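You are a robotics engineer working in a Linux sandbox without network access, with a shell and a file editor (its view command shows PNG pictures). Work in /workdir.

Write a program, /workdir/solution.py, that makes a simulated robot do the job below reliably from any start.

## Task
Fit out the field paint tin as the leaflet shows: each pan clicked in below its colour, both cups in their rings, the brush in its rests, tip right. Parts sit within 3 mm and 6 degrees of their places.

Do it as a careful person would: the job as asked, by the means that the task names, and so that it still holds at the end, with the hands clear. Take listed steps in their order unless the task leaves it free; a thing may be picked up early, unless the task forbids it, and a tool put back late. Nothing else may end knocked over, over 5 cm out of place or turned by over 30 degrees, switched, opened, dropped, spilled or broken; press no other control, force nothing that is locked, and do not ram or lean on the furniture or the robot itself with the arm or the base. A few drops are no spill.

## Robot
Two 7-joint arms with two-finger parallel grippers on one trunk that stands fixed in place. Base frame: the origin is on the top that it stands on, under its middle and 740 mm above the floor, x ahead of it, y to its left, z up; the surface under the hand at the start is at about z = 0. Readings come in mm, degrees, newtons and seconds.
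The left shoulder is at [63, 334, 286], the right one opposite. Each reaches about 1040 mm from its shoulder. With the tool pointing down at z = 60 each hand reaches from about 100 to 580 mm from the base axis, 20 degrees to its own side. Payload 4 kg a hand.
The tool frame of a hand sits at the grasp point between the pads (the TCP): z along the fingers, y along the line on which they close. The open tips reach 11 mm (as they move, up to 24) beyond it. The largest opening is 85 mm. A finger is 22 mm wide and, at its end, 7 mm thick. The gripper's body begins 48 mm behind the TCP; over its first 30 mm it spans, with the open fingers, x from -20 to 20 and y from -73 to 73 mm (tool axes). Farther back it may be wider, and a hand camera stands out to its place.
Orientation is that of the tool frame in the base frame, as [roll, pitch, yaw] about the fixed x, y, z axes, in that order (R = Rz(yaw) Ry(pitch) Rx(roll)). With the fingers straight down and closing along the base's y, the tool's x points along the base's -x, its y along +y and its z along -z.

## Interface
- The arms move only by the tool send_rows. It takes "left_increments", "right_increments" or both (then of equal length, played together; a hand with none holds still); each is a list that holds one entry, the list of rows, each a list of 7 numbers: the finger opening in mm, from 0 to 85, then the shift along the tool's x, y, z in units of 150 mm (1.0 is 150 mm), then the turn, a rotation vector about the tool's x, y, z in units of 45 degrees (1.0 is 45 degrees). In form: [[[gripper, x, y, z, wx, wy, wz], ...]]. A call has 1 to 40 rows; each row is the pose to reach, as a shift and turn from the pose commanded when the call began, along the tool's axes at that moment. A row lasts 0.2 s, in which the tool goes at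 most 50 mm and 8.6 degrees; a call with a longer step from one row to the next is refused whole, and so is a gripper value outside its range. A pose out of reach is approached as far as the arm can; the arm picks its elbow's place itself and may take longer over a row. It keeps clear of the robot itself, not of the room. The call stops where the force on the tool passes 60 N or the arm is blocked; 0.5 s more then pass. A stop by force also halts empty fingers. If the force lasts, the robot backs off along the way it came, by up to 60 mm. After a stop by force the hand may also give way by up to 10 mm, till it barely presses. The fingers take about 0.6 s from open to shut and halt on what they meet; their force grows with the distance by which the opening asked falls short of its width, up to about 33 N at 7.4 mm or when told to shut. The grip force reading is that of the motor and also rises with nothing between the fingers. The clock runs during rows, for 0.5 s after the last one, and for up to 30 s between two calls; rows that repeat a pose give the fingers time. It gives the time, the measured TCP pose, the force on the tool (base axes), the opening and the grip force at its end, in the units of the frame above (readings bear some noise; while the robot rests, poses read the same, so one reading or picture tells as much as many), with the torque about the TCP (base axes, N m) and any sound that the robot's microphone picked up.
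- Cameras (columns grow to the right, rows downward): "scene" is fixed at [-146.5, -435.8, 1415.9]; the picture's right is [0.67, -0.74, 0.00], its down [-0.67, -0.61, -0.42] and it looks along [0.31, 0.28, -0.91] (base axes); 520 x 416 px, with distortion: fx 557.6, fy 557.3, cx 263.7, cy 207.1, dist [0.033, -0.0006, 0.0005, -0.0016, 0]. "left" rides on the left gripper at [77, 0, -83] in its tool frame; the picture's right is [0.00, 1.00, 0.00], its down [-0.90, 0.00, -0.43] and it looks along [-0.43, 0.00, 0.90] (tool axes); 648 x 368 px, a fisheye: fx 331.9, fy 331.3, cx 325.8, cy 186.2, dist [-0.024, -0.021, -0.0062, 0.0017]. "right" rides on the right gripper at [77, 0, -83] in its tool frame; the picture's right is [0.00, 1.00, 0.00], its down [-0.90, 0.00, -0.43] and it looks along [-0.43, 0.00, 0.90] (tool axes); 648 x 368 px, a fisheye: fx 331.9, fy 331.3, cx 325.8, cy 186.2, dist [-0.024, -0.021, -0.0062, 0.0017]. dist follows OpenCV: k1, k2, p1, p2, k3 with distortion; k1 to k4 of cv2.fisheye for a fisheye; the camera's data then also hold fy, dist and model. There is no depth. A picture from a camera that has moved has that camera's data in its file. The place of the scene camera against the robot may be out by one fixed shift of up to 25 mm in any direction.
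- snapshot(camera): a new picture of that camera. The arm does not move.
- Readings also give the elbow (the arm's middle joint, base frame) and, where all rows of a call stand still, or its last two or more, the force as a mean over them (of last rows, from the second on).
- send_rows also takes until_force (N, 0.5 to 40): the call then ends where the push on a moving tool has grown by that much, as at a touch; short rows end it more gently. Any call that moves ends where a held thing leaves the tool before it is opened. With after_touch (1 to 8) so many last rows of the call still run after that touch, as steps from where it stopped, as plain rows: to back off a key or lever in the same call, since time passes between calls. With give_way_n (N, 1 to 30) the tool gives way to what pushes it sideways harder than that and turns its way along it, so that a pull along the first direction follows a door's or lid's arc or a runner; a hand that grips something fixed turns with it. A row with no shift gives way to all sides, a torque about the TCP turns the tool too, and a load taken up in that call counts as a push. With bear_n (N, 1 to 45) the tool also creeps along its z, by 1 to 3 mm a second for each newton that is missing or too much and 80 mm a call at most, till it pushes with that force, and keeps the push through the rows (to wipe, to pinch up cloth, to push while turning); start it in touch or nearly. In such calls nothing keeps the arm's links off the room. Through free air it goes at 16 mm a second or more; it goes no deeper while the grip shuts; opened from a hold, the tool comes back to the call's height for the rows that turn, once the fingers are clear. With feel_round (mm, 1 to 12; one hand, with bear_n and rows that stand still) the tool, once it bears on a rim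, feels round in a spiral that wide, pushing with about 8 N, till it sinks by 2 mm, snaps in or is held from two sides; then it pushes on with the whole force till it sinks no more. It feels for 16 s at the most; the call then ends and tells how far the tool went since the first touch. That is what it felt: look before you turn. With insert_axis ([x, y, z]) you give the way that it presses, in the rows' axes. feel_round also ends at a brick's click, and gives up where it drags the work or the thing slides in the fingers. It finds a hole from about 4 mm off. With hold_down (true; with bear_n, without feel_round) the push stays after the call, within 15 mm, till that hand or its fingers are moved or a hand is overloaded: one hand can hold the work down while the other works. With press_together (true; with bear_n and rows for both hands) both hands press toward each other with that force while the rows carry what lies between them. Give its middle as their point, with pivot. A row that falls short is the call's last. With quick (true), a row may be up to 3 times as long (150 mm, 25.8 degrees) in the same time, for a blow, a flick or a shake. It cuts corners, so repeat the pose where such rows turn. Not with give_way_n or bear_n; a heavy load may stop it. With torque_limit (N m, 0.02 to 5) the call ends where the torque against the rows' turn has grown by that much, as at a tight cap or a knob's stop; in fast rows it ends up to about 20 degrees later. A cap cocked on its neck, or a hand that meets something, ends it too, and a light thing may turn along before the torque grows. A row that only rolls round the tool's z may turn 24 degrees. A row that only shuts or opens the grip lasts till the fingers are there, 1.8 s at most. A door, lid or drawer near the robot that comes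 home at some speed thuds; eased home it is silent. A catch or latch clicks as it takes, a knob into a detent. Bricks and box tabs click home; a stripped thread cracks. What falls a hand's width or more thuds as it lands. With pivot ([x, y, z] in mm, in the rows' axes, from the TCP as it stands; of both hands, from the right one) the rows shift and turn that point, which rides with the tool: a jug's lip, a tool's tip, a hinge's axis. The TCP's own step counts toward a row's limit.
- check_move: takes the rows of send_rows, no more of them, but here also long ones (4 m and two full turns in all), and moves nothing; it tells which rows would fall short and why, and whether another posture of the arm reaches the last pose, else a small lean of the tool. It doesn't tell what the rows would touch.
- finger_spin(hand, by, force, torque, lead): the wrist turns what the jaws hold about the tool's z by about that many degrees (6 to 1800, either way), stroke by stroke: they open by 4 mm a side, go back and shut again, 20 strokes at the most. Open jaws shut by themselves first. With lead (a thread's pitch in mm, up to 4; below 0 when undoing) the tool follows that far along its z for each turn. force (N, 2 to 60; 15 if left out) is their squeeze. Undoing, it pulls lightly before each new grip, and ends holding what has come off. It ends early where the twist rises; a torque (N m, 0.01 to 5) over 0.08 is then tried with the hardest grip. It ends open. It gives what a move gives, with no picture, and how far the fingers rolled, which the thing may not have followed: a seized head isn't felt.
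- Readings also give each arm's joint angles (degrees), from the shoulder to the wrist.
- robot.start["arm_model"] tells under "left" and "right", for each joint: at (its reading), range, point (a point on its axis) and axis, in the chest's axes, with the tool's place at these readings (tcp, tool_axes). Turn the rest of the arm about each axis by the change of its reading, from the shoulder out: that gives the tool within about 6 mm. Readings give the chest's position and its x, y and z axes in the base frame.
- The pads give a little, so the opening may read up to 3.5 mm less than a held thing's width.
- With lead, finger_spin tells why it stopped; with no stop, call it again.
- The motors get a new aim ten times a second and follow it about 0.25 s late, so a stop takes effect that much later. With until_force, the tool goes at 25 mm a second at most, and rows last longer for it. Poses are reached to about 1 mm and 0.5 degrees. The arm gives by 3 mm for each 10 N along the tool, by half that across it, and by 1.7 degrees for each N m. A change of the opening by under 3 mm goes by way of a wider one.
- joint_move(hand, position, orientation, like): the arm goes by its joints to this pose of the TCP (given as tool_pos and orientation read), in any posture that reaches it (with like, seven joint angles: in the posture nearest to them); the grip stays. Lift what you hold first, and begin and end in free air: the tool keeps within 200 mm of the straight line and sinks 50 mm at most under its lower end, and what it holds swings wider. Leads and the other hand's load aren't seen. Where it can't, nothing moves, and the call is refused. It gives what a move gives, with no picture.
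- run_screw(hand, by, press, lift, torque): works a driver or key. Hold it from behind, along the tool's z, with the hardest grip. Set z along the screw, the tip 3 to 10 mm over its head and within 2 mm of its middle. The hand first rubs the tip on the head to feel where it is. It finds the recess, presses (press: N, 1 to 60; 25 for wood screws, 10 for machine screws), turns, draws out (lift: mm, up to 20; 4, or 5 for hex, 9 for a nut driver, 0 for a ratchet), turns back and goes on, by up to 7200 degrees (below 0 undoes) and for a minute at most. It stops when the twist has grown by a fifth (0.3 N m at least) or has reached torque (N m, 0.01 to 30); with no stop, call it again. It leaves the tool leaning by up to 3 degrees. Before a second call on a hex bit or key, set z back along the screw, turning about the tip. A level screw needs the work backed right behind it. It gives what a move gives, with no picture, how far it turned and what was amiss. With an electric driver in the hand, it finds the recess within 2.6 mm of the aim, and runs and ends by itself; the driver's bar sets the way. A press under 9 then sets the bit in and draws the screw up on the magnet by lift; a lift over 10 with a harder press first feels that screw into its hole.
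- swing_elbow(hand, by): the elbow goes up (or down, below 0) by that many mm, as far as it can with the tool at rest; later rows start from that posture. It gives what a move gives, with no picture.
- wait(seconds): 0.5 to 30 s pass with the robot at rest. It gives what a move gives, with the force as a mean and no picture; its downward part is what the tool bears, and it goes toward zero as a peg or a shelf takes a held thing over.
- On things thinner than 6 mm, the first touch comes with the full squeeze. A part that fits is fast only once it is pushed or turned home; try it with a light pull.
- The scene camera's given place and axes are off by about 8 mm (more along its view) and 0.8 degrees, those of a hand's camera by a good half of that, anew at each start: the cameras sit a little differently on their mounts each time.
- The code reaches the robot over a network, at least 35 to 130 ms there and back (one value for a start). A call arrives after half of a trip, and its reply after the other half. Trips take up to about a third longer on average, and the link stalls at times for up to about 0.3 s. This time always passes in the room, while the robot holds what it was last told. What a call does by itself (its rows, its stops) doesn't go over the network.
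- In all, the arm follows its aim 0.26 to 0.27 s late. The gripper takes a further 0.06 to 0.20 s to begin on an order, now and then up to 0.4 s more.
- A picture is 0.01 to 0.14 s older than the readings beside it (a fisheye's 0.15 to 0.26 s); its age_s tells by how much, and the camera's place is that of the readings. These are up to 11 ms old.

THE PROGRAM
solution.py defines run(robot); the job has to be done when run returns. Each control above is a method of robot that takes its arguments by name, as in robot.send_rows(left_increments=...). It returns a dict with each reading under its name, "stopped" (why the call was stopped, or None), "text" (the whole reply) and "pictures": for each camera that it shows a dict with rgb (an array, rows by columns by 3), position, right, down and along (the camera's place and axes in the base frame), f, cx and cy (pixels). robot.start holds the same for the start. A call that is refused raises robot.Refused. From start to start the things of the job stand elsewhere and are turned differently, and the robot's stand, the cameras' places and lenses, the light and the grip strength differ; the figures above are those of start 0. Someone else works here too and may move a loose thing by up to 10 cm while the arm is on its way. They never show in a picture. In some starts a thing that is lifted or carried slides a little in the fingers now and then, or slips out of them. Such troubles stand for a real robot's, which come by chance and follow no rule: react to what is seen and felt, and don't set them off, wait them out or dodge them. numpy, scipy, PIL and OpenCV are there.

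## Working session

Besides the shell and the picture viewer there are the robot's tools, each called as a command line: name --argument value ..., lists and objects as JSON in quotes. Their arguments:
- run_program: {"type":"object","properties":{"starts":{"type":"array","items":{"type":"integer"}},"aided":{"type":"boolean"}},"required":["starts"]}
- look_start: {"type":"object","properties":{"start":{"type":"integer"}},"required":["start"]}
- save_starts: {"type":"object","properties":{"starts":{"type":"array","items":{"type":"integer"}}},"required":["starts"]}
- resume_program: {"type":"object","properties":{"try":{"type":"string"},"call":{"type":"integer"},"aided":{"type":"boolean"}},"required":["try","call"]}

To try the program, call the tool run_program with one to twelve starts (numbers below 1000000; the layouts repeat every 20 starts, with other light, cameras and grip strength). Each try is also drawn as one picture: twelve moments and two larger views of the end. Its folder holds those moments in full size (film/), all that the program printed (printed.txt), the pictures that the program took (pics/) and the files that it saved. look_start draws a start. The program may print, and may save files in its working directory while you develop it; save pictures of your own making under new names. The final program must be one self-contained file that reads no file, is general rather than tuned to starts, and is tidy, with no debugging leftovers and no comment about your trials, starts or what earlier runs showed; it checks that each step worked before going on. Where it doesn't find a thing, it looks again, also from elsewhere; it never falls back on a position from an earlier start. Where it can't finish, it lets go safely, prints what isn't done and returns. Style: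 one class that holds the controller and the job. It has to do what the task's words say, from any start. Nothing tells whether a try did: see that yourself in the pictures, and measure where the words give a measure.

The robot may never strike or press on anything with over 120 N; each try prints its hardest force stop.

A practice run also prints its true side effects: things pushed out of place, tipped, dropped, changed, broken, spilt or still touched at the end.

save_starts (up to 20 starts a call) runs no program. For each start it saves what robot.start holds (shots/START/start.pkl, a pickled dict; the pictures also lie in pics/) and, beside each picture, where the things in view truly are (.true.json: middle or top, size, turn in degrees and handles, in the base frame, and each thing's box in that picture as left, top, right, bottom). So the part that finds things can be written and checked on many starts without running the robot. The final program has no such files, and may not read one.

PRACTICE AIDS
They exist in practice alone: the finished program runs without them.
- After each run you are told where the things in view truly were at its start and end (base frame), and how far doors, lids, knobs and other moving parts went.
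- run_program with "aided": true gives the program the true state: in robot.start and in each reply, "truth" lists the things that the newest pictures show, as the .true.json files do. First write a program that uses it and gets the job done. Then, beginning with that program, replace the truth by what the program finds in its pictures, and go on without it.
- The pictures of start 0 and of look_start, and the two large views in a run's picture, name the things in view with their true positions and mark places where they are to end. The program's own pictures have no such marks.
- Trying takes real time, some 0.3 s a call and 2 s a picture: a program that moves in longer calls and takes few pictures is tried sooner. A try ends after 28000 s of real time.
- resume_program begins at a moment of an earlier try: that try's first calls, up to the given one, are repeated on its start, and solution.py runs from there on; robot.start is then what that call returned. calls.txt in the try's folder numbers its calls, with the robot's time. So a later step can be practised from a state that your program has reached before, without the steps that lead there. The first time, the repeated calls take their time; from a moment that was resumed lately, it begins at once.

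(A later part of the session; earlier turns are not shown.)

```bash
cd /workdir; cat src/20_eye.py src/30_fit.py
```

```text
    # ------------------------------------------------------------------ cameras

    def picture(self, hand, given):
        """A hand camera's picture with its lens, its given place and the tool's pose."""
        axes = Rotation.from_matrix(np.array([given["right"], given["down"], given["along"]]).T)
        return self.prepare(Record(
            hand=hand, rgb=given["rgb"].astype(np.float32), tool=self.measured(hand),
            given=pose(given["position"], axes.as_matrix()), bend=np.array(given["dist"]),
            focus=np.array([given["f"], given["fy"]]), middle=np.array([given["cx"], given["cy"]]),
            opening=self.state[hand + "_opening"], robot=self.robot_capsules(hand)))

    def snapshot(self, hand):
        self.slide(hand, self.aim[hand])
        return self.picture(hand, self.robot.snapshot(camera=hand)["pictures"][hand])

    def camera(self, picture, mount=None):
        """The camera's pose, corrected for how it sits on its mount."""
        mount = self.mount[picture.hand] if mount is None else mount
        return picture.given @ pose(mount[:3], turn(mount[3:], 1))

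    def project(self, picture, points, mount=None):
        camera = self.camera(picture, mount)
        local = (np.asarray(points, float) - camera[:3, 3]) @ camera[:3, :3]
        radius = np.hypot(local[..., 0], local[..., 1]) + 1e-9
        angle = np.minimum(np.arctan2(radius, local[..., 2]), 1.45)
        bent = angle * np.polyval([*picture.bend[::-1], 1], angle ** 2)
        return local[..., :2] * (bent / radius)[..., None] * picture.focus + picture.middle

    def rays(self, picture, pixels):
        offset = (np.asarray(pixels, float) - picture.middle) / picture.focus
        angle = bent = np.linalg.norm(offset, axis=-1, keepdims=True)
        for _ in range(8):
            angle = bent / np.polyval([*picture.bend[::-1], 1], np.minimum(angle, 1.3) ** 2)
        local = np.concatenate([unit(offset) * np.sin(angle), np.cos(angle)], -1)
        return local @ self.camera(picture)[:3, :3].T

    def at_height(self, picture, pixels, height):
        """Where the rays of these pixels meet a level plane."""
        origin, rays = self.camera(picture)[:3, 3], self.rays(picture, pixels)
        return origin + rays * ((height - origin[2]) / np.minimum(rays[..., 2], -1e-3))[..., None]

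    def in_sight(self, camera, point, capsules):
        """Whether no part of the robot stands between a camera and a point."""
        line = np.linspace(camera, point, 25)[1:-1]
        return self.capsule_clearance(spheres_at(line, np.linspace(0, 12, 23)), capsules) > 0

    def viewpoints(self, hand, point, reach, toward=-Z, yaw=None):
        """Tool poses that show a point from `reach` away, the best first."""
        start, found = self.angles(hand), []
        for lean in (25, 10, 40, -5, 55, 70):
            for turned in range(0, 360, 30) if yaw is None else np.add(yaw, (0, 15, -15, 30, -30)):
                axes = pointing_down(turned, lean)
                tool = pose(point - axes @ (LENS + reach * SIGHT), axes)
                angles = self.solve_posture(hand, tool, 0)
                if angles is not None:
                    cost = np.degrees(np.arccos(np.clip(axes @ SIGHT @ unit(toward), -1, 1)))
                    cost += np.abs(angles - start).max() / 8 if yaw is None else abs(turned - yaw)
                    found.append((cost, tool))
        boxes, capsules = self.boxes(), self.robot_capsules(hand)
        for _, tool in sorted(found, key=lambda entry: entry[0]):
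            if self.in_sight(apply(tool, LENS), point, capsules) and self.lowest(tool, 85) > 40 \
                    and self.hand_clearance(hand, tool, 85, boxes) > 12 \
                    and self.posture(hand, tool) is not None:
                yield tool

    def look(self, hand, point, reach, toward=-Z, yaw=None):
        """A picture of a point, or None where this hand can't get one."""
        for _, tool in zip(range(4), self.viewpoints(hand, point, reach, toward, yaw)):
            if self.travel(hand, tool):
                self.set_fingers(hand, 85)
                return self.snapshot(hand)
        return None

    def hands_for(self, point):
        """Both hands, the one on the point's side of the tin first."""
        return HANDS if point[1] > self.tin[1, 3] + 1 else HANDS[::-1]

    def look_at(self, point, reach, slants=(-Z,)):
        """Pictures of a point along these lines of sight, by whichever hand can take them."""
        pictures = [next(filter(None, (self.look(hand, point, reach, toward)
                                       for hand in self.hands_for(point))), None) for toward in slants]
        return list(filter(None, pictures))

    # ------------------------------------------------------------------ fitting outlines

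    def prepare(self, picture):
        """Add the whiteness, in which all edges are sought, and the pixels that show the room."""
        picture.whiteness = cv2.GaussianBlur(
            np.log((picture.rgb / self.white[picture.hand]).min(2) + 60), (0, 0), 0.7)
        hidden = np.ones(picture.whiteness.shape, np.uint8)
        cv2.circle(hidden, tuple(picture.middle.astype(int).tolist()), 322, 0, -1)
        hidden[[0, -1]] = hidden[:, [0, -1]] = 1
        half, tip = picture.opening / 2, tip_reach(picture.opening)
        pad = [(x, half + y, tip - z) for x in (-11, 11) for y, z in ((0, 0), (7.5, 0), (0, 38), (18, 32))]
        link = [(x, half + y, tip - z) for x in (-14, 14) for y, z in ((6, 40), (38, 42))] \
            + [(x, y, -55) for x in (-18, 18) for y in (12, 75)]
        for points in (pad, link):
            for side in (-1, 1):
                pixels = self.project(picture, apply(picture.tool, np.multiply(points, (1, side, 1))))
                cv2.fillConvexPoly(hidden, cv2.convexHull(pixels.astype(np.int32)), 1)
        picture.seen = 1 - cv2.dilate(hidden, np.ones((3, 3), np.uint8)).astype(np.float32)
        picture.slopes = None
        return picture

    def contours(self, kind, poses, eye):
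        """Edge points of a thing at several poses, each with its step, whiter side and weight.

        `sure` marks the edges whose whiter side is known: painted ones and those of lit faces.
        """
        axes, origins = poses[:, :3, :3], poses[:, None, :3, 3]
        eyes, ups = (eye - origins) @ axes, axes[:, None, 2]
        model = np.tile(self.models[kind], (len(poses), 1, 1))
        points, steps, whiter, normals = np.split(model[..., :12], 4, axis=2)
        sure = (model[..., 12] > 0) | ((normals * ups).sum(2) > 0.5)
        weights = np.clip(6 * (unit(eyes - points) * normals).sum(2), 0, 1) * np.where(sure, 1, 0.3)
        rows = [(points, steps, whiter, weights, sure)]

        def add(points, steps, whiter, weight, known):
            points, steps, whiter = np.broadcast_arrays(points, steps, whiter)
            rows.append((points, steps, whiter, np.full(points.shape[:2], weight),
                         np.full(points.shape[:2], known)))

        if kind == "cup":
            across = unit(np.cross(Z, eyes))
            for side in (across, -across):
                add(side * HALF[kind][0] + np.arange(-12, 13, 6)[:, None] * Z, 6 * Z, -side, 0.3, False)
        if kind == "brush":
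            across = unit(np.cross(X, eyes))
            facing, along = np.cross(across, X), np.r_[-69:31:6, 54, 59, 64, 69][:, None]
            for side in (across, -across):
                add(along * X + side * np.interp(along, *BRUSH_RADII), 6 * X, side, 1.0, True)
            offsets = np.array([-2.2, -1.1, 0, 1.1, 2.2])[:, None]
            for at, way in zip(FERRULE, (X, -X)):
                radius = np.interp(at, *BRUSH_RADII)
                add(at * X + across * offsets + facing * np.sqrt(radius ** 2 - offsets ** 2),
                    3 * across, way, 1.0, True)
            outward = unit(np.cross(across, eyes - BUTT * X))
            outward = outward * -np.sign(outward[..., :1])
            add(BUTT * X + across * offsets / 2 + 4.5 * outward, 2 * across, outward, 1.0, True)
        points, steps, whiter, weights, sure = (np.concatenate(column, 1) for column in zip(*rows))
        back = axes.transpose(0, 2, 1)
        return points @ back + origins, steps @ back, whiter @ back, weights, sure

    def expected_edges(self, kind, poses, picture):
        """The contours in a picture: points, pixels, normals to the whiter side, weights, `sure`."""
        points, steps, whiter, weights, sure = self.contours(kind, poses, self.camera(picture)[:3, 3])
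        pixels, ahead, aside = self.project(picture, [points, points + 0.1 * steps, points + 0.3 * whiter])
        normals = (ahead - pixels)[..., ::-1] * (10, -10)
        weights = weights * np.linalg.norm(normals, axis=2) / 10
        normals = unit(normals) * np.sign((normals * (aside - pixels)).sum(2))[..., None]
        return points, pixels, normals, weights, sure

    def find_edges(self, kind, frame, picture, span):
        """For each visible contour point, the best edge across it within `span` pixels."""
        columns = [column[0] for column in self.expected_edges(kind, frame[None], picture)]
        keep = (columns[3] > 0.02) & (sample(picture.seen, columns[1]) > 0.99)
        if kind != "tin":
            keep &= self.unhidden(picture, columns[0])
        points, pixels, normals, weights, sure = (column[keep] for column in columns)
        if not keep.any():
            return None
        offsets = np.arange(-span - 1, span + 1.01, 0.5)
        profile = sample(picture.whiteness, pixels[:, None] + offsets[:, None] * normals[:, None])
        slope, offsets = profile[:, 2:] - profile[:, :-2], offsets[1:-1]
        slope = np.where(sure[:, None], slope, np.abs(slope))
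        peaks = (slope[:, 1:-1] >= slope[:, :-2]) & (slope[:, 1:-1] > slope[:, 2:])
        merit = np.tanh(slope[:, 1:-1] / 0.15) * peaks * (1 - 0.5 * (offsets[1:-1] / span) ** 2)
        best = merit.argmax(1) + 1
        before, peak, after = (slope[np.arange(len(best)), best + k] for k in (-1, 0, 1))
        offset = offsets[best] + np.clip(0.25 * (after - before) / (2 * peak - before - after + 1e-6), -0.5, 0.5)
        strength = np.clip((peak - 0.01) / 0.04, 0, 1) * (merit.max(1) > 0)
        return Record(picture=picture, points=points, offset=offset, normals=normals, weights=weights,
                      sure=sure, strength=strength)

    def fit(self, kind, guess, pictures, spread, spans=(5, 3, 2, 2), mount_spread=None):
        """Move a pose till its contours lie on the pictures' edges.

        `spread` is the covariance of the guess. With `mount_spread` the camera's mount is fitted too.
        """
        stiffness = np.zeros((13, 13))
        stiffness[:6, :6] = np.linalg.inv(spread)
        stiffness[6:, 6:] = np.diag(np.append(np.full(6, 1e-4) if mount_spread is None else mount_spread, 0.2) ** -2)
        change, probes = np.zeros(13), 0.1 * np.vstack([np.zeros(6), np.eye(6)])
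        if mount_spread is not None:
            change[6:12] = self.mount[pictures[0].hand]
        for span in spans:
            frame = nudged(guess, change[:6])[0]
            frames = nudged(frame, probes) @ np.linalg.inv(frame)
            matrix, pull = stiffness.copy(), stiffness @ change
            for edges in filter(None, (self.find_edges(kind, frame, picture, span) for picture in pictures)):
                picture = edges.picture
                pixels = self.project(picture, [apply(moved, edges.points) for moved in frames])
                slopes = np.zeros((13, len(edges.points)))
                slopes[:6] = 10 * ((pixels[1:] - pixels[0]) * edges.normals).sum(2)
                if mount_spread is not None:
                    remounted = [self.project(picture, edges.points, change[6:12] + probe) for probe in probes[1:]]
                    slopes[6:12] = 10 * ((remounted - pixels[0]) * edges.normals).sum(2)
                slopes[12] = edges.sure
                errors = change[12] * edges.sure - edges.offset
                trust = edges.weights * edges.strength * np.where(edges.sure, 1, 0.3) / (1 + (3 * errors / span) ** 2)
                matrix += (slopes * trust) @ slopes.T
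                pull += (slopes * trust) @ errors
            change -= np.linalg.solve(matrix, pull)
            if mount_spread is not None:
                self.mount[pictures[0].hand] = change[6:12].copy()
        return nudged(guess, change[:6])[0]

    def agreement(self, kind, frame, pictures):
        """The evidence for a thing at a pose, and the share of its sure edges that are seen."""
        evidence = found = expected = 0.0
        for edges in filter(None, (self.find_edges(kind, frame, picture, 3) for picture in pictures)):
            trust = edges.weights * edges.strength * edges.sure
            blur = np.clip(trust @ edges.offset / (trust.sum() + 1), -0.9, 0.2)
            match = edges.strength / (1 + ((edges.offset - blur * edges.sure) / 1.3) ** 4)
            evidence += edges.weights @ (match - 0.4)
            found += edges.weights @ (match * edges.sure)
            expected += edges.weights @ edges.sure
        return evidence, found / (expected + 1)

    def top_view(self, picture, image, frame, area, height):
        """An image redrawn on a level plane of a frame, a pixel a mm: rows along x, columns along y."""
        x, y = np.mgrid[area[0]:area[1], area[2]:area[3]]
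        return sample(image, self.project(picture, apply(frame, np.stack([x, y, 0 * x + height], -1))))

    # ------------------------------------------------------------------ finding the tin

    def find_chart(self, picture):
        """The tin's pose from the row of swatches in its lid, or None."""
        area = (100, 700, -500, 400)
        view = self.top_view(picture, picture.whiteness, np.eye(4), area, CHART[2])
        x, y = np.mgrid[-70:71, -130:131]
        best = (0, None)
        for yaw in range(-24, 25, 2):
            u, v = (np.stack([x, y], -1) @ turn(Z, yaw)[:2, :2]).transpose(2, 0, 1)
            row = (np.abs(u) < SWATCH[0] / 2) & (np.abs(v) < 4.5 * PITCH)
            swatch = row & (np.abs((v + PITCH / 2) % PITCH - PITCH / 2) < SWATCH[1] / 2)
            paper = (np.abs(u) < SWATCH[0] / 2 + 3) & (np.abs(v) < 4.5 * PITCH) & ~swatch
            pattern = np.float32(paper / paper.sum() - swatch / swatch.sum())
            response = cv2.filter2D(view, -1, pattern)
            at = np.unravel_index(response.argmax(), response.shape)
            if response.max() > best[0]:
                best = response.max(), pose((area[0] + at[0], area[2] + at[1], CHART[2]), turn(Z, yaw)) @ pose(-CHART)
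        tin = self.fit("tin", best[1], [picture], np.diag([10, 10, 8, 1, 1, 3]) ** 2, (8, 5, 3, 2))
        evidence, share = self.agreement("tin", tin, [picture])
        return tin if share > 0.85 and evidence > 25 else None

    def fit_mount(self, tin, pictures, spans):
        """Fit a camera's mount and the tin's pose together to that camera's views of the chart."""
        tin = self.fit("tin", self.levelled(tin, 0), pictures, np.diag([20, 20, 1, 0.1, 0.1, 3]) ** 2,
                       spans, mount_spread=np.repeat([4, 0.6], 3))
        return self.levelled(tin, tin[2, 3])

    def solve_mount(self, pictures):
        """Calibrate a camera on views of the chart; True if they all agree.

        The first view has to show the whole chart; each further one is turned a little more.
        """
        self.mount[pictures[0].hand] = np.zeros(6)
        tin = self.find_chart(pictures[0])
        if tin is None:
            return False
        tin = self.levelled(tin @ pose(CHART), CHART[2]) @ pose(-CHART)
        for count in range(1, len(pictures) + 1):
            tin = self.fit_mount(tin, pictures[:count], (20, 20, 12, 6, 3, 2, 2))
        if any(self.agreement("tin", tin, [picture])[1] < 0.8 for picture in pictures):
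            return False
        self.tin = tin
        return True

    @staticmethod
    def levelled(frame, height):
        return pose((*frame[:2, 3], height), turn(Z, heading(frame[:3, 0])))
```

```bash
cd /workdir; cat src/40_find.py src/50_know.py
```

```text
    # ------------------------------------------------------------------ finding parts

    def seated(self):
        return [place.part for place in self.places if place.part]

    def loose(self, kind):
        return [part for part in self.parts
                if part.kind == kind and all(part is not other for other in self.seated())]

    def missing(self, kind):
        return COUNT[kind] - sum(part.kind == kind for part in self.parts)

    def draw_relief(self):
        """Map the heights of the fixtures and the seated pans, a cell a mm."""
        half = HALF["pan"][[1, 0, 2]]
        blocks = FIXTURES + [np.column_stack([place.point - half, place.point + half]).ravel()
                             for place in self.places if place.part and place.kind == "pan"]
        self.relief = np.zeros((1400, 1400), np.float32)
        for *ranges, _, top in sorted(blocks, key=lambda block: block[5]):
            x0, x1, y0, y1 = np.clip(np.round(ranges).astype(int) + 700, 0, 1400)
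            self.relief[x0:x1, y0:y1] = top

    def floor(self, points):
        """The height of the relief under points."""
        cells = np.clip((points - self.tin[:3, 3]) @ self.tin[:3, :2] + 700, 0, 1399).astype(int)
        return self.relief[cells[..., 0], cells[..., 1]] + self.tin[2, 3]

    def unhidden(self, picture, points):
        """Which points the relief doesn't hide from a picture."""
        steps = points + unit(self.camera(picture)[:3, 3] - points) * np.reshape((3, 7, 14, 28), (4, 1, 1))
        return (steps[..., 2] > self.floor(steps) - 1).all(0)

    def shows(self, picture, point):
        """How large a mm at a point is in the picture, or 0 where the picture doesn't show it."""
        eye = self.camera(picture)[:3, 3]
        pixels = self.project(picture, point + np.array([0 * X, 8 * X, -8 * X, 8 * Y, -8 * Y]))
        if sample(picture.seen, pixels).min() < 0.99 or not self.in_sight(eye, point, picture.robot):
            return 0.0
        return picture.focus[0] / np.linalg.norm(point - eye) * max(0.0, unit(eye - point)[2]) ** 0.5

    def best_views(self, pictures, point):
        sizes = [self.shows(picture, point) for picture in pictures]
        return [pictures[k] for k in np.argsort(sizes)[::-1][:3] if sizes[k] > 0.6]

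    def spots(self, picture):
        """Points where something small is darker or whiter than its ground."""
        area, height = (-260, 218, -540, 540), 22
        view = self.top_view(picture, picture.whiteness, self.tin, area, height)
        seen = self.top_view(picture, picture.seen, self.tin, area, height) > 0.99
        wide, narrow = np.ones((47, 47), np.uint8), np.ones((6, 6), np.uint8)
        dark, white = (cv2.morphologyEx(cv2.morphologyEx(view, hat, wide), cv2.MORPH_OPEN, narrow)
                       for hat in (cv2.MORPH_BLACKHAT, cv2.MORPH_TOPHAT))
        steps = cv2.morphologyEx(view, cv2.MORPH_GRADIENT, np.ones((3, 3)))
        sharp = cv2.blur(np.minimum(steps, 0.2), (29, 29)) > 0.03
        contrast = cv2.GaussianBlur(np.maximum(dark, white) * seen, (0, 0), 4)
        peaks = (contrast >= cv2.dilate(contrast, np.ones((21, 21)))) & (contrast > 0.1) & sharp
        found = []
        for row, column in np.argwhere(peaks):
            x, y = area[0] + row, area[2] + column
            point = apply(self.tin, (x, y, height))
            size = self.shows(picture, point)
            if size > 0.7:
                found.append(Record(picture=picture, point=point, rank=size * min(contrast[row, column], 0.3),
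                                    in_tin=-68 < x < 184 and abs(y) < 135 or abs(x) < 28 and abs(y) < 192))
        return found

    @staticmethod
    def edge_maps(picture):
        """For 16 ways to the whiter side, then for either side: is an edge near? Padded all round."""
        if picture.slopes is None:
            down, right = np.gradient(picture.whiteness)
            steepest, maps = np.hypot(right, down), []
            for angle in np.arange(16) * np.pi / 8:
                slope = right * np.cos(angle) + down * np.sin(angle)
                edge = np.float32(np.clip((slope - 0.012) / 0.04, 0, 1) * (slope > 0.85 * steepest))
                maps.append(cv2.blur(cv2.dilate(edge, np.ones((3, 3))), (4, 4)))
            maps += [np.maximum(maps[k], maps[k - 8]) for k in range(8)]
            picture.slopes = np.pad(np.int8(100 * (np.array(maps) - 0.4) * picture.seen),
                                    ((0, 0), (200, 200), (200, 200)))
        return picture.slopes

    def rough_scores(self, kind, poses, shifts, picture):
        """The evidence in a picture for each pose under each level shift."""
        maps = self.edge_maps(picture)
        _, pixels, normals, weights, sure = self.expected_edges(kind, poses, picture)
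        ways = np.round(np.arctan2(normals[..., 1], normals[..., 0]) * 8 / np.pi).astype(int) % 16
        strides = np.array([1, maps.shape[2]])
        cells = np.clip(np.round(pixels), -100, np.array(picture.seen.shape[::-1]) + 99).astype(int) + 200
        index = np.where(sure, ways, 16 + ways % 8) * maps[0].size + cells @ strides
        ahead, behind = (self.project(picture, poses[:, None, :3, 3] + way * np.array([X, Y])) for way in (5, -5))
        moves = np.clip(np.round(shifts @ (ahead - behind) / 10), -99, 99).astype(int) @ strides
        return np.array([maps.take(move[:, None] + row[weight > 0.02]) @ weight[weight > 0.02]
                         for move, row, weight in zip(moves, index, weights)]) / 100

    def colours_at(self, picture, points):
        """The white-balanced colours of those points that a picture shows."""
        pixels = self.project(picture, points)
        seen = (sample(picture.seen, pixels) > 0.99) & self.unhidden(picture, points)
        return sample(picture.rgb, pixels)[seen] / self.white[picture.hand]

    def face_colours(self, frame, picture):
        """For each face of a pan, the paint's first: its area in the picture and its colours."""
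        eye, faces = self.camera(picture)[:3, 3], []
        for axis, sign in ((2, 1), (2, -1), (0, 1), (0, -1), (1, 1), (1, -1)):
            half = HALF["pan"] * (np.arange(3) != axis)
            middle = (HALF["pan"] - half) * sign
            points = apply(frame, middle + box_points(0.65 * half, 5))
            colours, sight = self.colours_at(picture, points), eye - apply(frame, middle)
            area = 4 * half[half > 0].prod() * max(0, sign * frame[:3, axis] @ unit(sight))
            faces.append((area * picture.focus[0] ** 2 / (sight @ sight) * len(colours) / len(points), colours))
        return faces

    def colour_evidence(self, kind, frame, picture):
        """Paint and the brush's handle have to be coloured, and the rest of a pan white."""
        faces = self.face_colours(frame, picture) if kind == "pan" else []
        if kind == "brush":
            handle = self.colours_at(picture, apply(frame, np.arange(-65, 25, 3.0)[:, None] * X + 2 * Z))
            faces = [(40 * len(handle), handle)]
        evidence = 0.0
        for k, (area, colours) in enumerate(faces):
            if area > 0:
                coloured = np.clip((np.ptp(colours, axis=1) / (colours.max(1) + 10) - 0.17) / 0.12, 0, 1).mean()
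                evidence += min(area, 1500) / 150 * (1.5 * coloured - 1 if k == 0 else -0.5 * coloured)
        return evidence

    def refit(self, kind, guess, pictures, spread, spans=(5, 3, 2, 2)):
        """Fit a part's pose. Few edges cross the brush, so it is also tried along its length."""
        frame = self.fit(kind, guess, pictures, np.diag(spread) ** 2, spans)
        if kind == "brush":
            frame = max((frame @ pose(along * X) for along in sorted(range(-14, 15, 2), key=abs)),
                        key=lambda moved: self.agreement(kind, moved, pictures)[0])
            frame = self.fit(kind, frame, pictures, np.diag(spread) ** 2, (3, 2, 2))
            across = unit(np.cross(Z, frame[:3, 0]))
            frame[:3, 1:3] = np.column_stack([across, np.cross(frame[:3, 0], across)])
        return frame

    def judge(self, kind, guess, pictures, spans=(5, 3, 2, 2)):
        """Fit a part that lies about as guessed and weigh the evidence for it."""
        flat = np.abs(guess[2, :3]).max() > np.cos(np.radians(3))
        spread = (6, 6, 0.4, 0.5, 0.5, 10) if flat else (6, 6, 4, 10, 10, 10)
        frame = self.refit(kind, guess, pictures, spread, spans)
        evidence, share = self.agreement(kind, frame, pictures)
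        evidence += sum(self.colour_evidence(kind, frame, picture) for picture in pictures)
        if kind == "pan":
            points = spheres_at(apply(frame, box_points(HALF[kind], 3)))
            gap = self.box_clearance(points, self.boxes(parts=self.seated()))
            evidence -= 0.1 * abs(evidence) * np.clip(abs(gap) - 2, 0, 3)
        return Record(kind=kind, pose=frame, evidence=evidence * (1 if flat else 0.85), share=share, flat=flat,
                      pictures=list(pictures), examined=False)

    def search(self, kind, leaning, point, pictures, radius=12):
        """Fits of a part, lying flat or leaning, on the first picture's line of sight to a point."""
        levels = np.unique(self.floor(point + box_points(np.array([26, 26, 0]), 2.5)).round(1))
        levels = levels[levels < 45][:-1 if leaning and kind != "brush" else None]
        if kind == "brush":
            levels, radius = np.unique(np.append(levels[:3], STAND_TOP + self.tin[2, 3])), 4
        if not len(levels):
            return []
        shifts = np.mgrid[-radius:radius + 1:2, -radius:radius + 1:2].reshape(2, -1).T
        poses = np.concatenate([shifted(self.stances[kind, leaning], level * Z) for level in levels])
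        poses[:, :2, 3] += self.at_height(pictures[0], self.project(pictures[0], point), poses[:, 2, 3])[:, :2]
        scores = sum(self.rough_scores(kind, poses, shifts, picture) for picture in pictures)
        tried, fits = [], []
        for k in np.argsort(-scores.max(1)):
            stance = np.append(poses[k, 2, :3], poses[k, 2, 3] / 20)
            ahead = poses[k, :3, 0 if kind == "brush" else 2]
            if len(fits) == 6 or scores[k].max() < max(1.5, 0.5 * scores.max()):
                break
            if all(np.abs(stance - other).max() > 0.1 or ahead @ way < 0 for other, way in tried):
                tried.append((stance, ahead))
                fits.append(self.judge(kind, shifted(poses[k], np.append(shifts[scores[k].argmax()], 0)), pictures))
        return fits

    def part_clearance(self, part, points):
        return self.box_clearance(spheres_at(points), (np.linalg.inv([part.pose]), HALF[part.kind][None]))

    def covers(self, part, spot):
        """Whether a spot's line of sight passes through a part or close by."""
        way = unit(self.camera(spot.picture)[:3, 3] - spot.point)
        return self.part_clearance(part, spot.point + np.arange(-60, 60, 3.0)[:, None] * way) < 7

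    def plausible(self, part):
        """Whether a fit is good enough to be a part, in a place that no known part takes up."""
        points = apply(part.pose, box_points(0.8 * HALF[part.kind], 4))
        return part.share > 0.65 and part.evidence > 6 \
            and all(self.part_clearance(other, points) > -3 for other in self.parts)

    def detect(self, pictures, in_tin=True):
        """Add the missing parts that these pictures show: the plain cases first, then the best rest."""
        spots = [spot for picture in pictures for spot in self.spots(picture) if in_tin or not spot.in_tin]
        distinct, doubtful = [], []
        for spot in sorted(spots, key=lambda spot: -spot.rank):
            if sum(np.linalg.norm(spot.point - other.point) < 12 for other in distinct) < 2:
                others = [picture for picture in pictures if picture is not spot.picture]
                spot.views = [spot.picture] + self.best_views(others, spot.point)[:2]
                distinct.append(spot)
        for leaning, kind in product((False, True), ("cup", "brush", "pan")):
            for spot in distinct:
                if self.missing(kind) and not any(self.covers(part, spot) for part in self.parts):
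                    fits = filter(self.plausible, self.search(kind, leaning, spot.point, spot.views))
                    best = max(fits, key=lambda part: part.evidence, default=None)
                    if best:
                        plain = best.share > 0.8 and best.evidence > 15
                        trace("  fit", kind, best.pose[:3, 3].round(), best.pose[2, :3].round(2), len(best.pictures), round(best.evidence, 1), round(best.share, 2), plain)
                        (self.parts if plain else doubtful).append(best)
        for part in sorted(doubtful, key=lambda part: -part.evidence * part.share ** 2):
            if self.missing(part.kind) and self.plausible(part):
                self.parts.append(part)
        for picture in pictures:
            picture.slopes = None

    def read_chart(self, pictures):
        """Take a camera's white from the inside of the tin, and the bays' colours from the chart."""
        hand = pictures[0].hand

        def colours(middle, half):
            points = apply(self.tin, middle + box_points(np.array(half), 3))
            return np.vstack([self.colours_at(picture, points) for picture in pictures])

        self.white[hand] = np.ones(3, np.float32)
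        whites = np.vstack([colours(middle, (15, 110, 0)) for middle in ((-28, 0, TIN_FLOOR), (155, 0, CHART[2]))])
        whites = whites[(whites.max(1) < 248) & (whites.min(1) > 90)]
        if len(whites) > 20:
            white = np.median(whites / whites.max(1, keepdims=True), 0)
            self.white[hand] = np.float32(white / white.mean())
        for place in self.places[:COUNT["pan"]]:
            place.swatch = tint(np.median(colours(CHART + (-13, place.point[1], 0), (6, 6, 0)), 0))

    # ------------------------------------------------------------------ keeping track

    def first_sight(self):
        """Find the tin roughly: in the first pictures, else from high over the table."""
        for hand in HANDS[::-1]:
            if self.tin is None and hand in self.state["pictures"]:
                self.tin = self.find_chart(self.picture(hand, self.state["pictures"][hand]))
        for x, y in product((280, 380, 200), (-130, 60, -320)):
            hand = "left" if y > 0 else "right"
            if self.tin is None and self.travel(hand, pose((x, y, 290), pointing_down(0, 15))):
                self.tin = self.find_chart(self.snapshot(hand))
        if self.tin is None:
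            raise GivingUp("the tin was not found")
        self.tin = self.levelled(self.tin @ pose(CHART), CHART[2]) @ pose(-CHART)

    def calibrate(self, hand):
        """Learn how a hand's camera sits from views of the chart, and return these views."""
        for farther in (0, 25, 50):
            pictures = []
            for yaw, lean, reach in ((0, 25, 250), (0, 0, 170), (45, 50, 175), (90, 0, 160)):
                yaw *= -SIDE[hand]
                pictures.append(self.look(hand, apply(self.tin, CHART), reach + farther,
                                          pointing_down(yaw, lean) @ SIGHT, yaw))
            pictures = list(filter(None, pictures))
            if len(pictures) > 2 and self.solve_mount(pictures):
                self.read_chart(pictures)
                return list(map(self.prepare, pictures))
        raise GivingUp(f"the {hand} camera doesn't show the chart as it should")

    def survey(self, hand, points):
        return [picture for x, y in points
                for picture in self.look_at(apply(self.tin, (x, SIDE[hand] * y, 15)), 240)]

    def get_ready(self):
        """Find the tin, calibrate both cameras and find the parts."""
        self.first_sight()
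        for hand in HANDS[::-1]:
            self.park(hand)
        surveyed, tins = [], []
        for hand in HANDS[::-1]:
            pictures = self.calibrate(hand)
            surveyed += self.survey(hand, SURVEY)
            own = [picture for picture in surveyed if picture.hand == hand]
            tins.append(self.fit_mount(self.tin, pictures + own, (4, 3, 2, 2)))
            trace("tin", hand, tins[-1][:3, 3].round(2), round(heading(tins[-1][:3, 0]), 2), self.mount[hand].round(2))
        middle = np.mean(tins, 0)
        self.tin = self.levelled(middle, middle[2, 3])
        self.detect(surveyed, in_tin=False)

    def forget(self, part):
        self.parts = [other for other in self.parts if other is not part]
        self.last_seen = part.pose[:3, 3].copy()
        for place in self.places:
            if place.part is part:
                place.part = None
                self.draw_relief()

    def confirm(self, part, picture):
        """Refit a part in a new picture. If it has gone, look for it in that picture instead."""
        pictures = [picture] + ([] if part.flat else part.pictures[:2])
        seen = self.judge(part.kind, part.pose, pictures, (8, 5, 3, 2, 2))
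        evidence, share = self.agreement(part.kind, seen.pose, [picture])
        evidence += self.colour_evidence(part.kind, seen.pose, picture)
        trace("confirm", part.kind, (seen.pose - part.pose)[:3, 3].round(1), round(angle_between(seen.pose, part.pose), 1), round(evidence, 1), round(share, 2))
        if share > 0.7 and evidence > 2:
            part.pose, part.pictures = seen.pose, pictures
            return True
        self.forget(part)
        self.detect([picture], in_tin=False)
        return False

    def examine(self, part):
        """Settle how a part lies, from close views of both its sides."""
        point, azimuth = part.pose[:3, 3], heading(part.pose[:3, 2])
        pictures = self.look_at(point, 150, [slanted(azimuth + way, 32) for way in (0, 180)])
        pictures = self.best_views(pictures, point) or pictures
        self.forget(part)
        fits = [fit for leaning in (False, True) if pictures
                for fit in self.search(part.kind, leaning, point, pictures, radius=6)]
        best = max(filter(self.plausible, fits), key=lambda fit: fit.evidence, default=None)
        trace("examine", [(f.pose[:3, 3].round().tolist(), f.pose[2, :3].round(1).tolist(), round(f.evidence), round(f.share, 2)) for f in sorted(fits, key=lambda fit: -fit.evidence)[:4]])
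        if best:
            best.examined = True
            self.parts.append(best)
        else:
            self.detect(pictures)

    def review(self, pictures):
        """Forget the loose parts that aren't where these pictures should show them; find the missing."""
        for part in [part for kind in COUNT for part in self.loose(kind)]:
            views = [view for view in pictures if self.shows(view, part.pose[:3, 3]) > 1.1]
            if views and self.judge(part.kind, part.pose, views).share < 0.6:
                trace("gone", part.kind, part.pose[:3, 3].round())
                self.forget(part)
        self.detect(pictures)

    def hunt(self, kind):
        """Look for a missing part: where one was last seen, then all over, then farther out."""
        before = self.missing(kind)
        if self.last_seen is not None:
            point, self.last_seen = np.append(self.last_seen[:2], 25), None
            self.review(self.look_at(point, 200, [slanted(azimuth, 22) for azimuth in (0, 120, 240)]))
        for points in (SURVEY, WIDER_SURVEY):
            for hand in HANDS:
                if self.missing(kind) >= before:
                    self.review(self.survey(hand, points))
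        return self.missing(kind) < before

    def paint_costs(self, part, bays):
        """How unlike a pan's paint is to each bay's swatch; paint that doesn't face up counts less."""
        area, colours = max((self.face_colours(part.pose, picture)[0] for picture in part.pictures),
                            key=lambda face: face[0], default=(0, None))
        if area < 100:
            return np.zeros(len(bays))
        hue, chroma = tint(np.median(colours, 0))
        hues, chromas = np.array([bay.swatch for bay in bays]).T
        costs = (wrapped(hue - hues) / 7) ** 2 + (np.log(chroma / chromas / 0.8) / 0.3) ** 2
        return np.minimum(costs, 60) * (1 if part.pose[2, 2] > 0.6 else 0.25)

    def part_for(self, place):
        """The known loose part that belongs in a place: a pan by its colour, else the nearest."""
        parts = self.loose(place.kind)
        empty = [other for other in self.places if other.kind == place.kind and not other.part]
        if not parts:
            return None
        if place.kind == "pan":
            costs = [self.paint_costs(part, empty) for part in parts]
        else:
            costs = [[np.sum((apply(self.tin, other.point) - part.pose[:3, 3]) ** 2) for other in empty]
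                     for part in parts]
        return next((parts[row] for row, column in zip(*linear_sum_assignment(costs))
                     if empty[column] is place), None)
```

```bash
cd /workdir; cat src/60_plan.py src/70_job.py src/rec.py src/run_rec.py src/trace.py
```

```text
    # ------------------------------------------------------------------ planning grips
    #
    # A plan takes a part either straight to its place (`turns` is None) or to a free spot on the
    # board, where it is left that many quarter turns from upright.

    def approach(self, tool, opening):
        """The way in to a gripping pose: from carrying height down, then along the fingers."""
        near = tool @ pose(-26 * Z)
        return self.raised(near, opening), near, tool

    def can_work(self, hand, tool, openings, boxes, margin):
        """Whether a hand can come in to a pose, move its fingers between two openings, and rise."""
        hover, near, _ = self.approach(tool, openings[0])
        way = [hover, near, (near + tool) / 2, shifted(tool, 12 * Z), shifted(tool, 30 * Z)]
        return all(self.hand_clearance(hand, tool, opening, boxes) > margin for opening in openings) \
            and self.hand_clearance(hand, way, openings[0], boxes) > margin \
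            and all(self.posture(hand, stop) is not None for stop in (tool, hover))

    @staticmethod
    def awkwardness(hand, axes):
        """A cost for leaning the tool and for turning it from the hand's easy yaw."""
        yaw = heading((axes[1, 1], -axes[0, 1]))
        return 0.25 * lean_of(axes) + abs(wrapped(yaw + 60 * SIDE[hand])) / 10

    def grips(self, part, axes, depths, offsets, boxes):
        """Plans to grip a part with these tool axes, given in its frame; the firmest and freest first."""
        width, plans = 2 * extent(part.kind, axes[:, 1]), []
        for depth, offset in product(depths, offsets):
            tool = pose(GRIP_POINT[part.kind] + axes @ (offset, 0, depth - tip_reach(width)), axes)
            shut, wide, narrow = (self.box_clearance(self.placed(self.finger_points(width + spare), part.pose @ tool),
                                                     boxes) for spare in (0, 14, 7))
            for spare, gap in ((14, min(shut, wide)), (7, min(shut, narrow))):
                if gap > 1:
                    plans.append(Record(part=part, tool=part.pose @ tool, grip=np.linalg.inv(tool), width=width,
                                        opening=width + spare, margin=min(gap, 3) - 0.5,
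                                        cost=abs(offset) - 2 * depth + 14 - spare + 15 * max(0, 3.5 - gap)))
        return sorted(plans, key=lambda plan: plan.cost)

    def seating_grips(self, part, boxes):
        """Grips from above, or nearly, in which an upright part can be seated."""
        for closing, angle in product(closings(part.kind), (0, 5, -5, 10, -10, 15, -15)):
            axes = closing @ pointing_down(0, angle)
            if part.kind != "pan" or abs(axes[1, 1]) > 0.5:
                depths = np.subtract(SEATING_DEPTHS[part.kind], 0.11 * lean_of(axes))
                for plan in self.grips(part, axes, depths, [0], boxes)[:1]:
                    plan.cost, plan.stance = plan.cost + 0.8 * lean_of(axes), np.eye(4)
                    yield plan

    def turning_grips(self, part, turns, boxes):
        """Grips in which a part can be set down so many quarter turns from upright."""
        for closing, angle in product(closings(part.kind), range(-180, 180, 15)):
            axes = closing @ pointing_down(0, angle)
            world, sideways = part.pose[:3, :3] @ axes, np.cross(axes[:, 1], Z)
            if lean_of(world) > 66 or abs(axes[2, 1]) > 0.01 or part.kind == "brush" and abs(angle) > 30 \
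                    or abs(world[2, 1]) > (0.7 if part.kind == "pan" else 0.3):
                continue
            for up in ([Z], [sideways, -sideways], [-Z])[turns]:
                height = extent(part.kind, up)
                stance = pose(height * Z, np.array([np.cross(axes[:, 1], up), axes[:, 1], up]))
                lean = lean_of(stance[:3, :3] @ axes)
                if lean < 66:
                    plans = self.grips(part, axes, DEPTHS[part.kind], OFFSETS[part.kind], boxes)
                    for plan in islice((plan for plan in plans
                                        if self.lowest(stance @ np.linalg.inv(plan.grip), plan.width) > 2.5), 2):
                        plan.cost, plan.stance = plan.cost + 2 * height + 0.25 * lean, stance
                        yield plan

    def pickable(self, part, turns, boxes):
        """The plans, each with a hand, whose grip that hand can take; the best first."""
        grips = self.seating_grips(part, boxes) if turns is None else self.turning_grips(part, turns, boxes)
        plans = [Record(hand=hand, turns=turns, rank=plan.cost + cost + self.awkwardness(hand, plan.tool), **vars(plan))
                 for plan, (cost, hand) in product(grips, zip((0, 30), self.hands_for(part.pose[:3, 3])))]
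        return (plan for plan in sorted(plans, key=lambda plan: plan.rank)
                if self.can_work(plan.hand, plan.tool, (plan.opening, plan.width), boxes, plan.margin))

    def free_spots(self, hand, part, boxes):
        """Roomy spots on the board, those handiest for a hand first."""
        x, y = np.mgrid[BOARD[0] + 25:BOARD[1] - 24:20, BOARD[2] + 30:BOARD[3] - 29:20].reshape(2, -1)
        points = apply(self.tin, np.column_stack([x, y, np.full(len(x), BOARD_TOP)]))
        above_board = [column[2:] for column in boxes]
        rooms = np.array([self.box_clearance(spheres_at([point + 8 * Z]), above_board) for point in points])
        reaches = np.linalg.norm((points - self.arms[hand].shoulder)[:, :2], axis=1)
        costs = np.abs(reaches - 360) / 6 + np.linalg.norm(points - part.pose[:3, 3], axis=1) / 20 \
            - np.minimum(rooms, 65) + 30 * (y * SIDE[hand] < 0)
        spots = []
        for k in np.argsort(costs):
            if rooms[k] > 32 and all(np.linalg.norm(points[k] - spot) > 45 for spot in spots):
                spots.append(points[k])
        return spots[:8]

    def targets(self, plan, place, boxes):
        """The poses, in the place or on the board, in which a plan's grip can leave its part."""
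        hand, kind, release = plan.hand, plan.part.kind, (plan.width + 8, plan.width)
        if plan.turns is None:
            spots, yaws, margin = [apply(self.tin, place.point)], PLACE_YAWS[kind], 1
        else:
            spots, yaws, margin = self.free_spots(hand, plan.part, boxes), range(0, 360, 30), 2
        for spot in spots:
            targets = [pose(spot, self.tin[:3, :3] @ turn(Z, yaw)) @ plan.stance for yaw in yaws]
            for target in sorted(targets, key=lambda target: self.awkwardness(hand, target @ np.linalg.inv(plan.grip))):
                outline = spheres_at(apply(target, box_points(HALF[kind], 8)) + 4 * Z)
                if (plan.turns is None or self.box_clearance(outline, boxes) > 0) \
                        and self.can_work(hand, target @ np.linalg.inv(plan.grip), release, boxes, margin):
                    yield target

    def leads_on(self, part, turns, place, boxes):
        """Whether a part so many turns from upright could be taken a step further from its pose."""
        if turns:
            return any(self.pickable(part, turns - 1, boxes))
        return any(True for plan in self.pickable(part, None, boxes) for _ in self.targets(plan, place, boxes))

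    def plan(self, part, place, failed):
        """How to take a part to its place or a step toward it, but not as in the failed plans."""
        boxes, dead_ends = self.boxes(part), []
        most = 0 if part.pose[2, 2] > 0.95 or part.kind == "brush" else 1 if part.pose[2, 2] > -0.3 else 2
        for turns in [None] * upright(part.pose) + list(range(most + 1)):
            for plan in self.pickable(part, turns, boxes):
                hand, load = plan.hand, Record(part=part, grip=plan.grip)
                if any(hand == other.hand and alike(plan.tool, other.tool) for other in failed):
                    continue
                for plan.target in self.targets(plan, place, boxes):
                    if len(dead_ends) > 40 or any(alike(plan.target, other) for other in dead_ends):
                        continue
                    if turns is not None and not self.leads_on(Record(kind=part.kind, pose=plan.target), turns, place, boxes):
                        dead_ends.append(plan.target)
                        continue
                    lifted, over = (self.raised(tool, plan.width, load)
                                    for tool in (plan.tool, plan.target @ np.linalg.inv(plan.grip)))
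                    hover = self.approach(plan.tool, plan.opening)[0]
                    if self.route(hand, self.aim[hand], self.angles(hand), hover, plan.opening) \
                            and self.route(hand, lifted, self.posture(hand, lifted), over, plan.width, load):
                        return plan
                    break
        return None

    # ------------------------------------------------------------------ handling parts

    def holding(self, hand):
        """Whether a hand still has its load. One that has slipped out is missing from here on."""
        load = self.held[hand]
        if load and (self.state[hand + "_opening"] < 5 or "left the tool" in (self.state["stopped"] or "")):
            print(f"A {load.part.kind} slipped out of the {hand} hand.")
            load.part.pose = self.measured(hand) @ load.grip
            self.forget(load.part)
            self.held[hand] = None
            self.slide(hand, self.raised(self.aim[hand], 0), until_force=10)
        return self.held[hand] is not None

    def ease_off(self, hand):
        """Stop pushing: aim the tool at where it is."""
        if np.linalg.norm(self.state[hand + "_force"]) > 3:
            self.slide(hand, pose(self.measured(hand)[:3, 3], self.aim[hand][:3, :3]))

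    def let_go(self, hand, opening):
        """Open the fingers and withdraw along them."""
        self.ease_off(hand)
        load, self.held[hand] = self.held[hand], None
        if load:
            load.part.pose = self.measured(hand) @ load.grip
        self.set_fingers(hand, opening)
        hover, near, _ = self.approach(self.aim[hand], opening)
        if lean_of(hover) > 3:
            self.slide(hand, near, step=10)
        self.slide(hand, hover, step=12)

    def pick(self, plan, place):
        """Check on a part from above, grip it and lift it; True if the hand has it."""
        hand, part = plan.hand, plan.part
        self.set_fingers(hand, plan.opening)
        if not self.travel(hand, self.approach(plan.tool, plan.opening)[0]):
            return False
        if not self.confirm(part, self.snapshot(hand)) or plan.turns is None and self.part_for(place) is not part:
            return False
        tool = part.pose @ np.linalg.inv(plan.grip)
        if not self.can_work(hand, tool, (plan.opening, plan.width), self.boxes(part), plan.margin - 1.5):
            return False
        if all(self.slide(hand, stop, step=5, until_force=8) for stop in self.approach(tool, plan.opening)[1:]) \
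                and abs(self.set_fingers(hand, 0) - plan.width + 1) < 3.5:
            grip = np.linalg.inv(self.measured(hand)) @ part.pose
            self.held[hand] = Record(part=part, grip=pose(grip[:3, 3] * (1, 0, 1), plan.grip[:3, :3]))
            if self.lift(hand) or not self.holding(hand):
                return self.holding(hand)
            if self.sits(part, place):
                self.let_go(hand, plan.opening)
                self.take_up(place, part)
                return False
        trace("pick failed", self.state["stopped"], self.state[hand + "_opening"])
        self.let_go(hand, plan.opening)
        self.forget(part)
        self.review([self.snapshot(hand)])
        return False

    def carry(self, hand, target):
        """Carry the load to over a pose; True if it is there and still held."""
        load = self.held[hand]
        over = self.raised(target @ np.linalg.inv(load.grip), self.state[hand + "_opening"], load)
        arrived = self.travel(hand, over)
        return self.holding(hand) and arrived

    def set_down(self, plan, target):
        """Set the load down on the board; where there is no way to that pose, right below the hand."""
        hand = plan.hand
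        arrived = target is not None and self.carry(hand, target)
        if not self.holding(hand):
            return
        load = self.held[hand]
        if arrived:
            goal = target @ np.linalg.inv(load.grip)
        else:
            goal = shifted(self.aim[hand], -self.lowest(self.aim[hand], plan.width, load) * Z)
        if self.slide(hand, shifted(goal, 8 * Z), step=5, until_force=5):
            self.slide(hand, shifted(goal, -1.5 * Z), step=1.5, until_force=4)
        if self.holding(hand):
            part = load.part
            self.let_go(hand, plan.width + 8)
            if arrived:
                part.pose, part.flat, part.examined = target, True, True
            part.pictures = []
            self.confirm(part, self.snapshot(hand))

    def track_tin(self, pictures):
        """Follow the tin, which shifts a little between its cleats."""
        tin = self.fit("tin", self.tin, pictures, np.diag((1, 1, 0.05, 0.02, 0.02, 0.2)) ** 2)
        evidence, share = self.agreement("tin", tin, pictures)
        trace("tin", tin[:3, 3].round(2), round(heading(tin[:3, 0]), 2), round(evidence, 1), round(share, 2))
        if share > 0.7:
            self.tin = self.levelled(self.tin + (tin - self.tin) * evidence / (evidence + 40), self.tin[2, 3])

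    def press_in(self, hand, place, goal):
        """Lower the tool to its goal: gently, then feeling round, then firmly. True if the load sits.

        A pan has to be heard to click; the other parts have to sink below the rim.
        """
        force, depth = SEATING_FORCE[place.kind], place.rim - place.point[2] + HALF[place.kind][2]

        def height():
            return (self.measured(hand) - goal)[2, 3]

        def home():
            trace("press", place.name, (self.measured(hand) - goal)[:3, 3].round(2), self.state[hand + "_force"], (self.state["stopped"] or "")[:70], [line for line in self.state["text"].split("\n") if not line.startswith(("left", "right", "chest", "time", "stopped", "head"))])
            return "snap" in self.state["text"] if place.kind == "pan" else height() < depth - 3

        if not self.slide(hand, shifted(goal, (depth + 8) * Z), step=5, until_force=6):
            return False
        self.slide(hand, shifted(goal, -3.5 * Z), step=1.5, rest=1, until_force=8)
        seated = home()
        if not seated and self.holding(hand) and height() > depth / 2:
            self.ease_off(hand)
            self.slide(hand, self.aim[hand], rest=1, bear_n=force, feel_round=3, insert_axis=(-goal[2, :3]).tolist())
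            seated = home()
        if not seated and self.holding(hand):
            self.ease_off(hand)
            self.slide(hand, shifted(self.aim[hand], -0.45 * force * Z), step=1.2, rest=1, until_force=force)
            seated = home()
        return self.holding(hand) and seated

    def lift(self, hand):
        """Raise the load to carrying height with a light pull; False if it is fast or lost."""
        self.ease_off(hand)
        top = self.raised(self.aim[hand], self.state[hand + "_opening"], self.held[hand])
        lifted = self.slide(hand, top, step=5, until_force=8)
        return self.holding(hand) and lifted

    def take_up(self, place, part):
        place.part = part
        self.draw_relief()

    def seat(self, plan, place):
        """Take the load to its place and seat it. If that fails, it is set down on the board."""
        hand, load = plan.hand, self.held[plan.hand]
        in_tin = np.linalg.inv(self.tin) @ plan.target
        for _ in range(2):
            if not self.carry(hand, self.tin @ in_tin):
                break
            self.track_tin([self.snapshot(hand)])
            seated = self.holding(hand) and self.press_in(hand, place, self.tin @ in_tin @ np.linalg.inv(load.grip))
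            if not self.holding(hand):
                return
            if seated or not self.lift(hand):
                if self.holding(hand):
                    self.let_go(hand, plan.width + 8)
                    load.part.pose = self.tin @ in_tin
                    self.take_up(place, load.part)
                return
        if self.holding(hand):
            plan.turns, plan.stance = 0, pose(HALF[place.kind][2] * Z)
            self.set_down(plan, next(self.targets(plan, place, self.boxes(load.part)), None))

    # ------------------------------------------------------------------ the job

    def fill(self, place):
        """Get the right part into a place, turning it up and looking for it again as needed."""
        failed, hunts = [], 0
        for _ in range(16):
            if place.part:
                return
            part = self.part_for(place)
            if part is None:
                hunts += 1
                if hunts > 5 or not self.hunt(place.kind):
                    return
            elif not part.examined and not (part.flat and upright(part.pose) and part.share > 0.8):
                self.examine(part)
            else:
                plan = self.plan(part, place, failed)
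                if plan is None:
                    trace("no plan", place.name, part.pose.round(2))
                    if part.examined:
                        return
                    self.examine(part)
                    continue
                trace("plan", place.name, self.state["time_s"], plan.hand, plan.turns, part.pose[:3, 3].round(1), part.pose[2, :3].round(2), "tool z", plan.tool[:3, 2].round(2), "cost", round(plan.rank), plan.opening, plan.target[:3, 3].round(), plan.target[2, :3].round(1))
                if not self.pick(plan, place):
                    failed.append(plan)
                elif plan.turns is None:
                    self.seat(plan, place)
                else:
                    self.set_down(plan, plan.target)

    def sits(self, part, place):
        """Whether a part is in a place, well within what the leaflet allows."""
        seen = np.linalg.inv(self.tin) @ part.pose
        targets = [pose(place.point, turn(Z, yaw)) for yaw in PLACE_YAWS[place.kind]]
        axis = 0 if place.kind == "brush" else 2
        turned = min(angle_between(seen, target) for target in targets) if place.kind == "pan" \
            else np.degrees(np.arccos(min(1, seen[:3, axis] @ targets[0][:3, axis])))
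        trace("sits", place.name, (seen[:3, 3] - place.point).round(1), round(turned, 1))
        return distance(seen, targets[0]) < (2 if place.kind == "brush" else 3) and turned < 5

    def inspect(self):
        """Look the tin over. Parts that don't sit as they should count as loose again."""
        pictures = self.look_at(apply(self.tin, 10 * X + 30 * Z), 215, [slanted(0, 25), slanted(180, 20)])
        self.track_tin(pictures)
        for place in self.places:
            if place.part and self.best_views(pictures, place.part.pose[:3, 3]):
                part = place.part
                part.pose = self.refit(part.kind, part.pose, pictures, (3, 3, 1.5, 3, 3, 3))
                share = self.agreement(part.kind, part.pose, pictures)[1]
                trace("inspect", place.name, round(share, 2))
                if share < 0.55 or not self.sits(part, place):
                    print(f"The {place.name} doesn't sit as it should.")
                    self.forget(part)

    def undone(self, kinds):
        return [place for place in self.places if place.kind in kinds and not place.part]

    def fit_out(self):
        """Pans, cups and brush in turn; each stage is inspected, and mended, before the next."""
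        for stage in range(len(COUNT)):
            kinds = list(COUNT)[:stage + 1]
            for _ in range(3):
                if self.undone(kinds):
                    for place in self.undone(kinds):
                        self.fill(place)
                    self.inspect()

    def stand_clear(self):
        """Set down whatever a hand still holds, and take the hands away from the tin."""
        for hand in HANDS:
            if self.held[hand]:
                self.set_down(Record(hand=hand, width=self.state[hand + "_opening"]), None)
        if self.working:
            self.park(self.working)

    def run(self):
        for step in (lambda: (self.get_ready(), self.fit_out()), self.stand_clear):
            try:
                step()
            except (GivingUp, self.robot.Refused) as reason:
                print(f"Stopped: {reason}.")
        undone = ", ".join(place.name for place in self.undone(COUNT))
        print(f"Not in place: {undone}." if undone else "The tin is fitted out.")


class Recorder:
    def __init__(self, robot):
        import pickle
        self._robot, self.Refused, self.start = robot, robot.Refused, robot.start
        self._file = open('log.pkl', 'wb')
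        self._save('start', {}, robot.start)

    def _save(self, name, args, reply):
        import pickle
        if isinstance(reply, dict) and reply.get('pictures'):
            reply = dict(reply, pictures={k: dict(v, rgb=cv2.imencode('.png', v['rgb'])[1]) for k, v in reply['pictures'].items()})
        pickle.dump((name, args, reply), self._file); self._file.flush()

    def note(self, *what):
        self._save('note', what, None)

    def __getattr__(self, name):
        def call(**args):
            try:
                reply = getattr(self._robot, name)(**args)
            except self.Refused as e:
                self._save(name, args, 'REFUSED ' + str(e)); raise
            self._save(name, args, reply)
            return reply
        return call


def run(robot):
    np.set_printoptions(suppress=True, linewidth=200, legacy="1.25")
    PaintTinJob(Recorder(robot)).run()


def trace(*what):
    print(*what)
```

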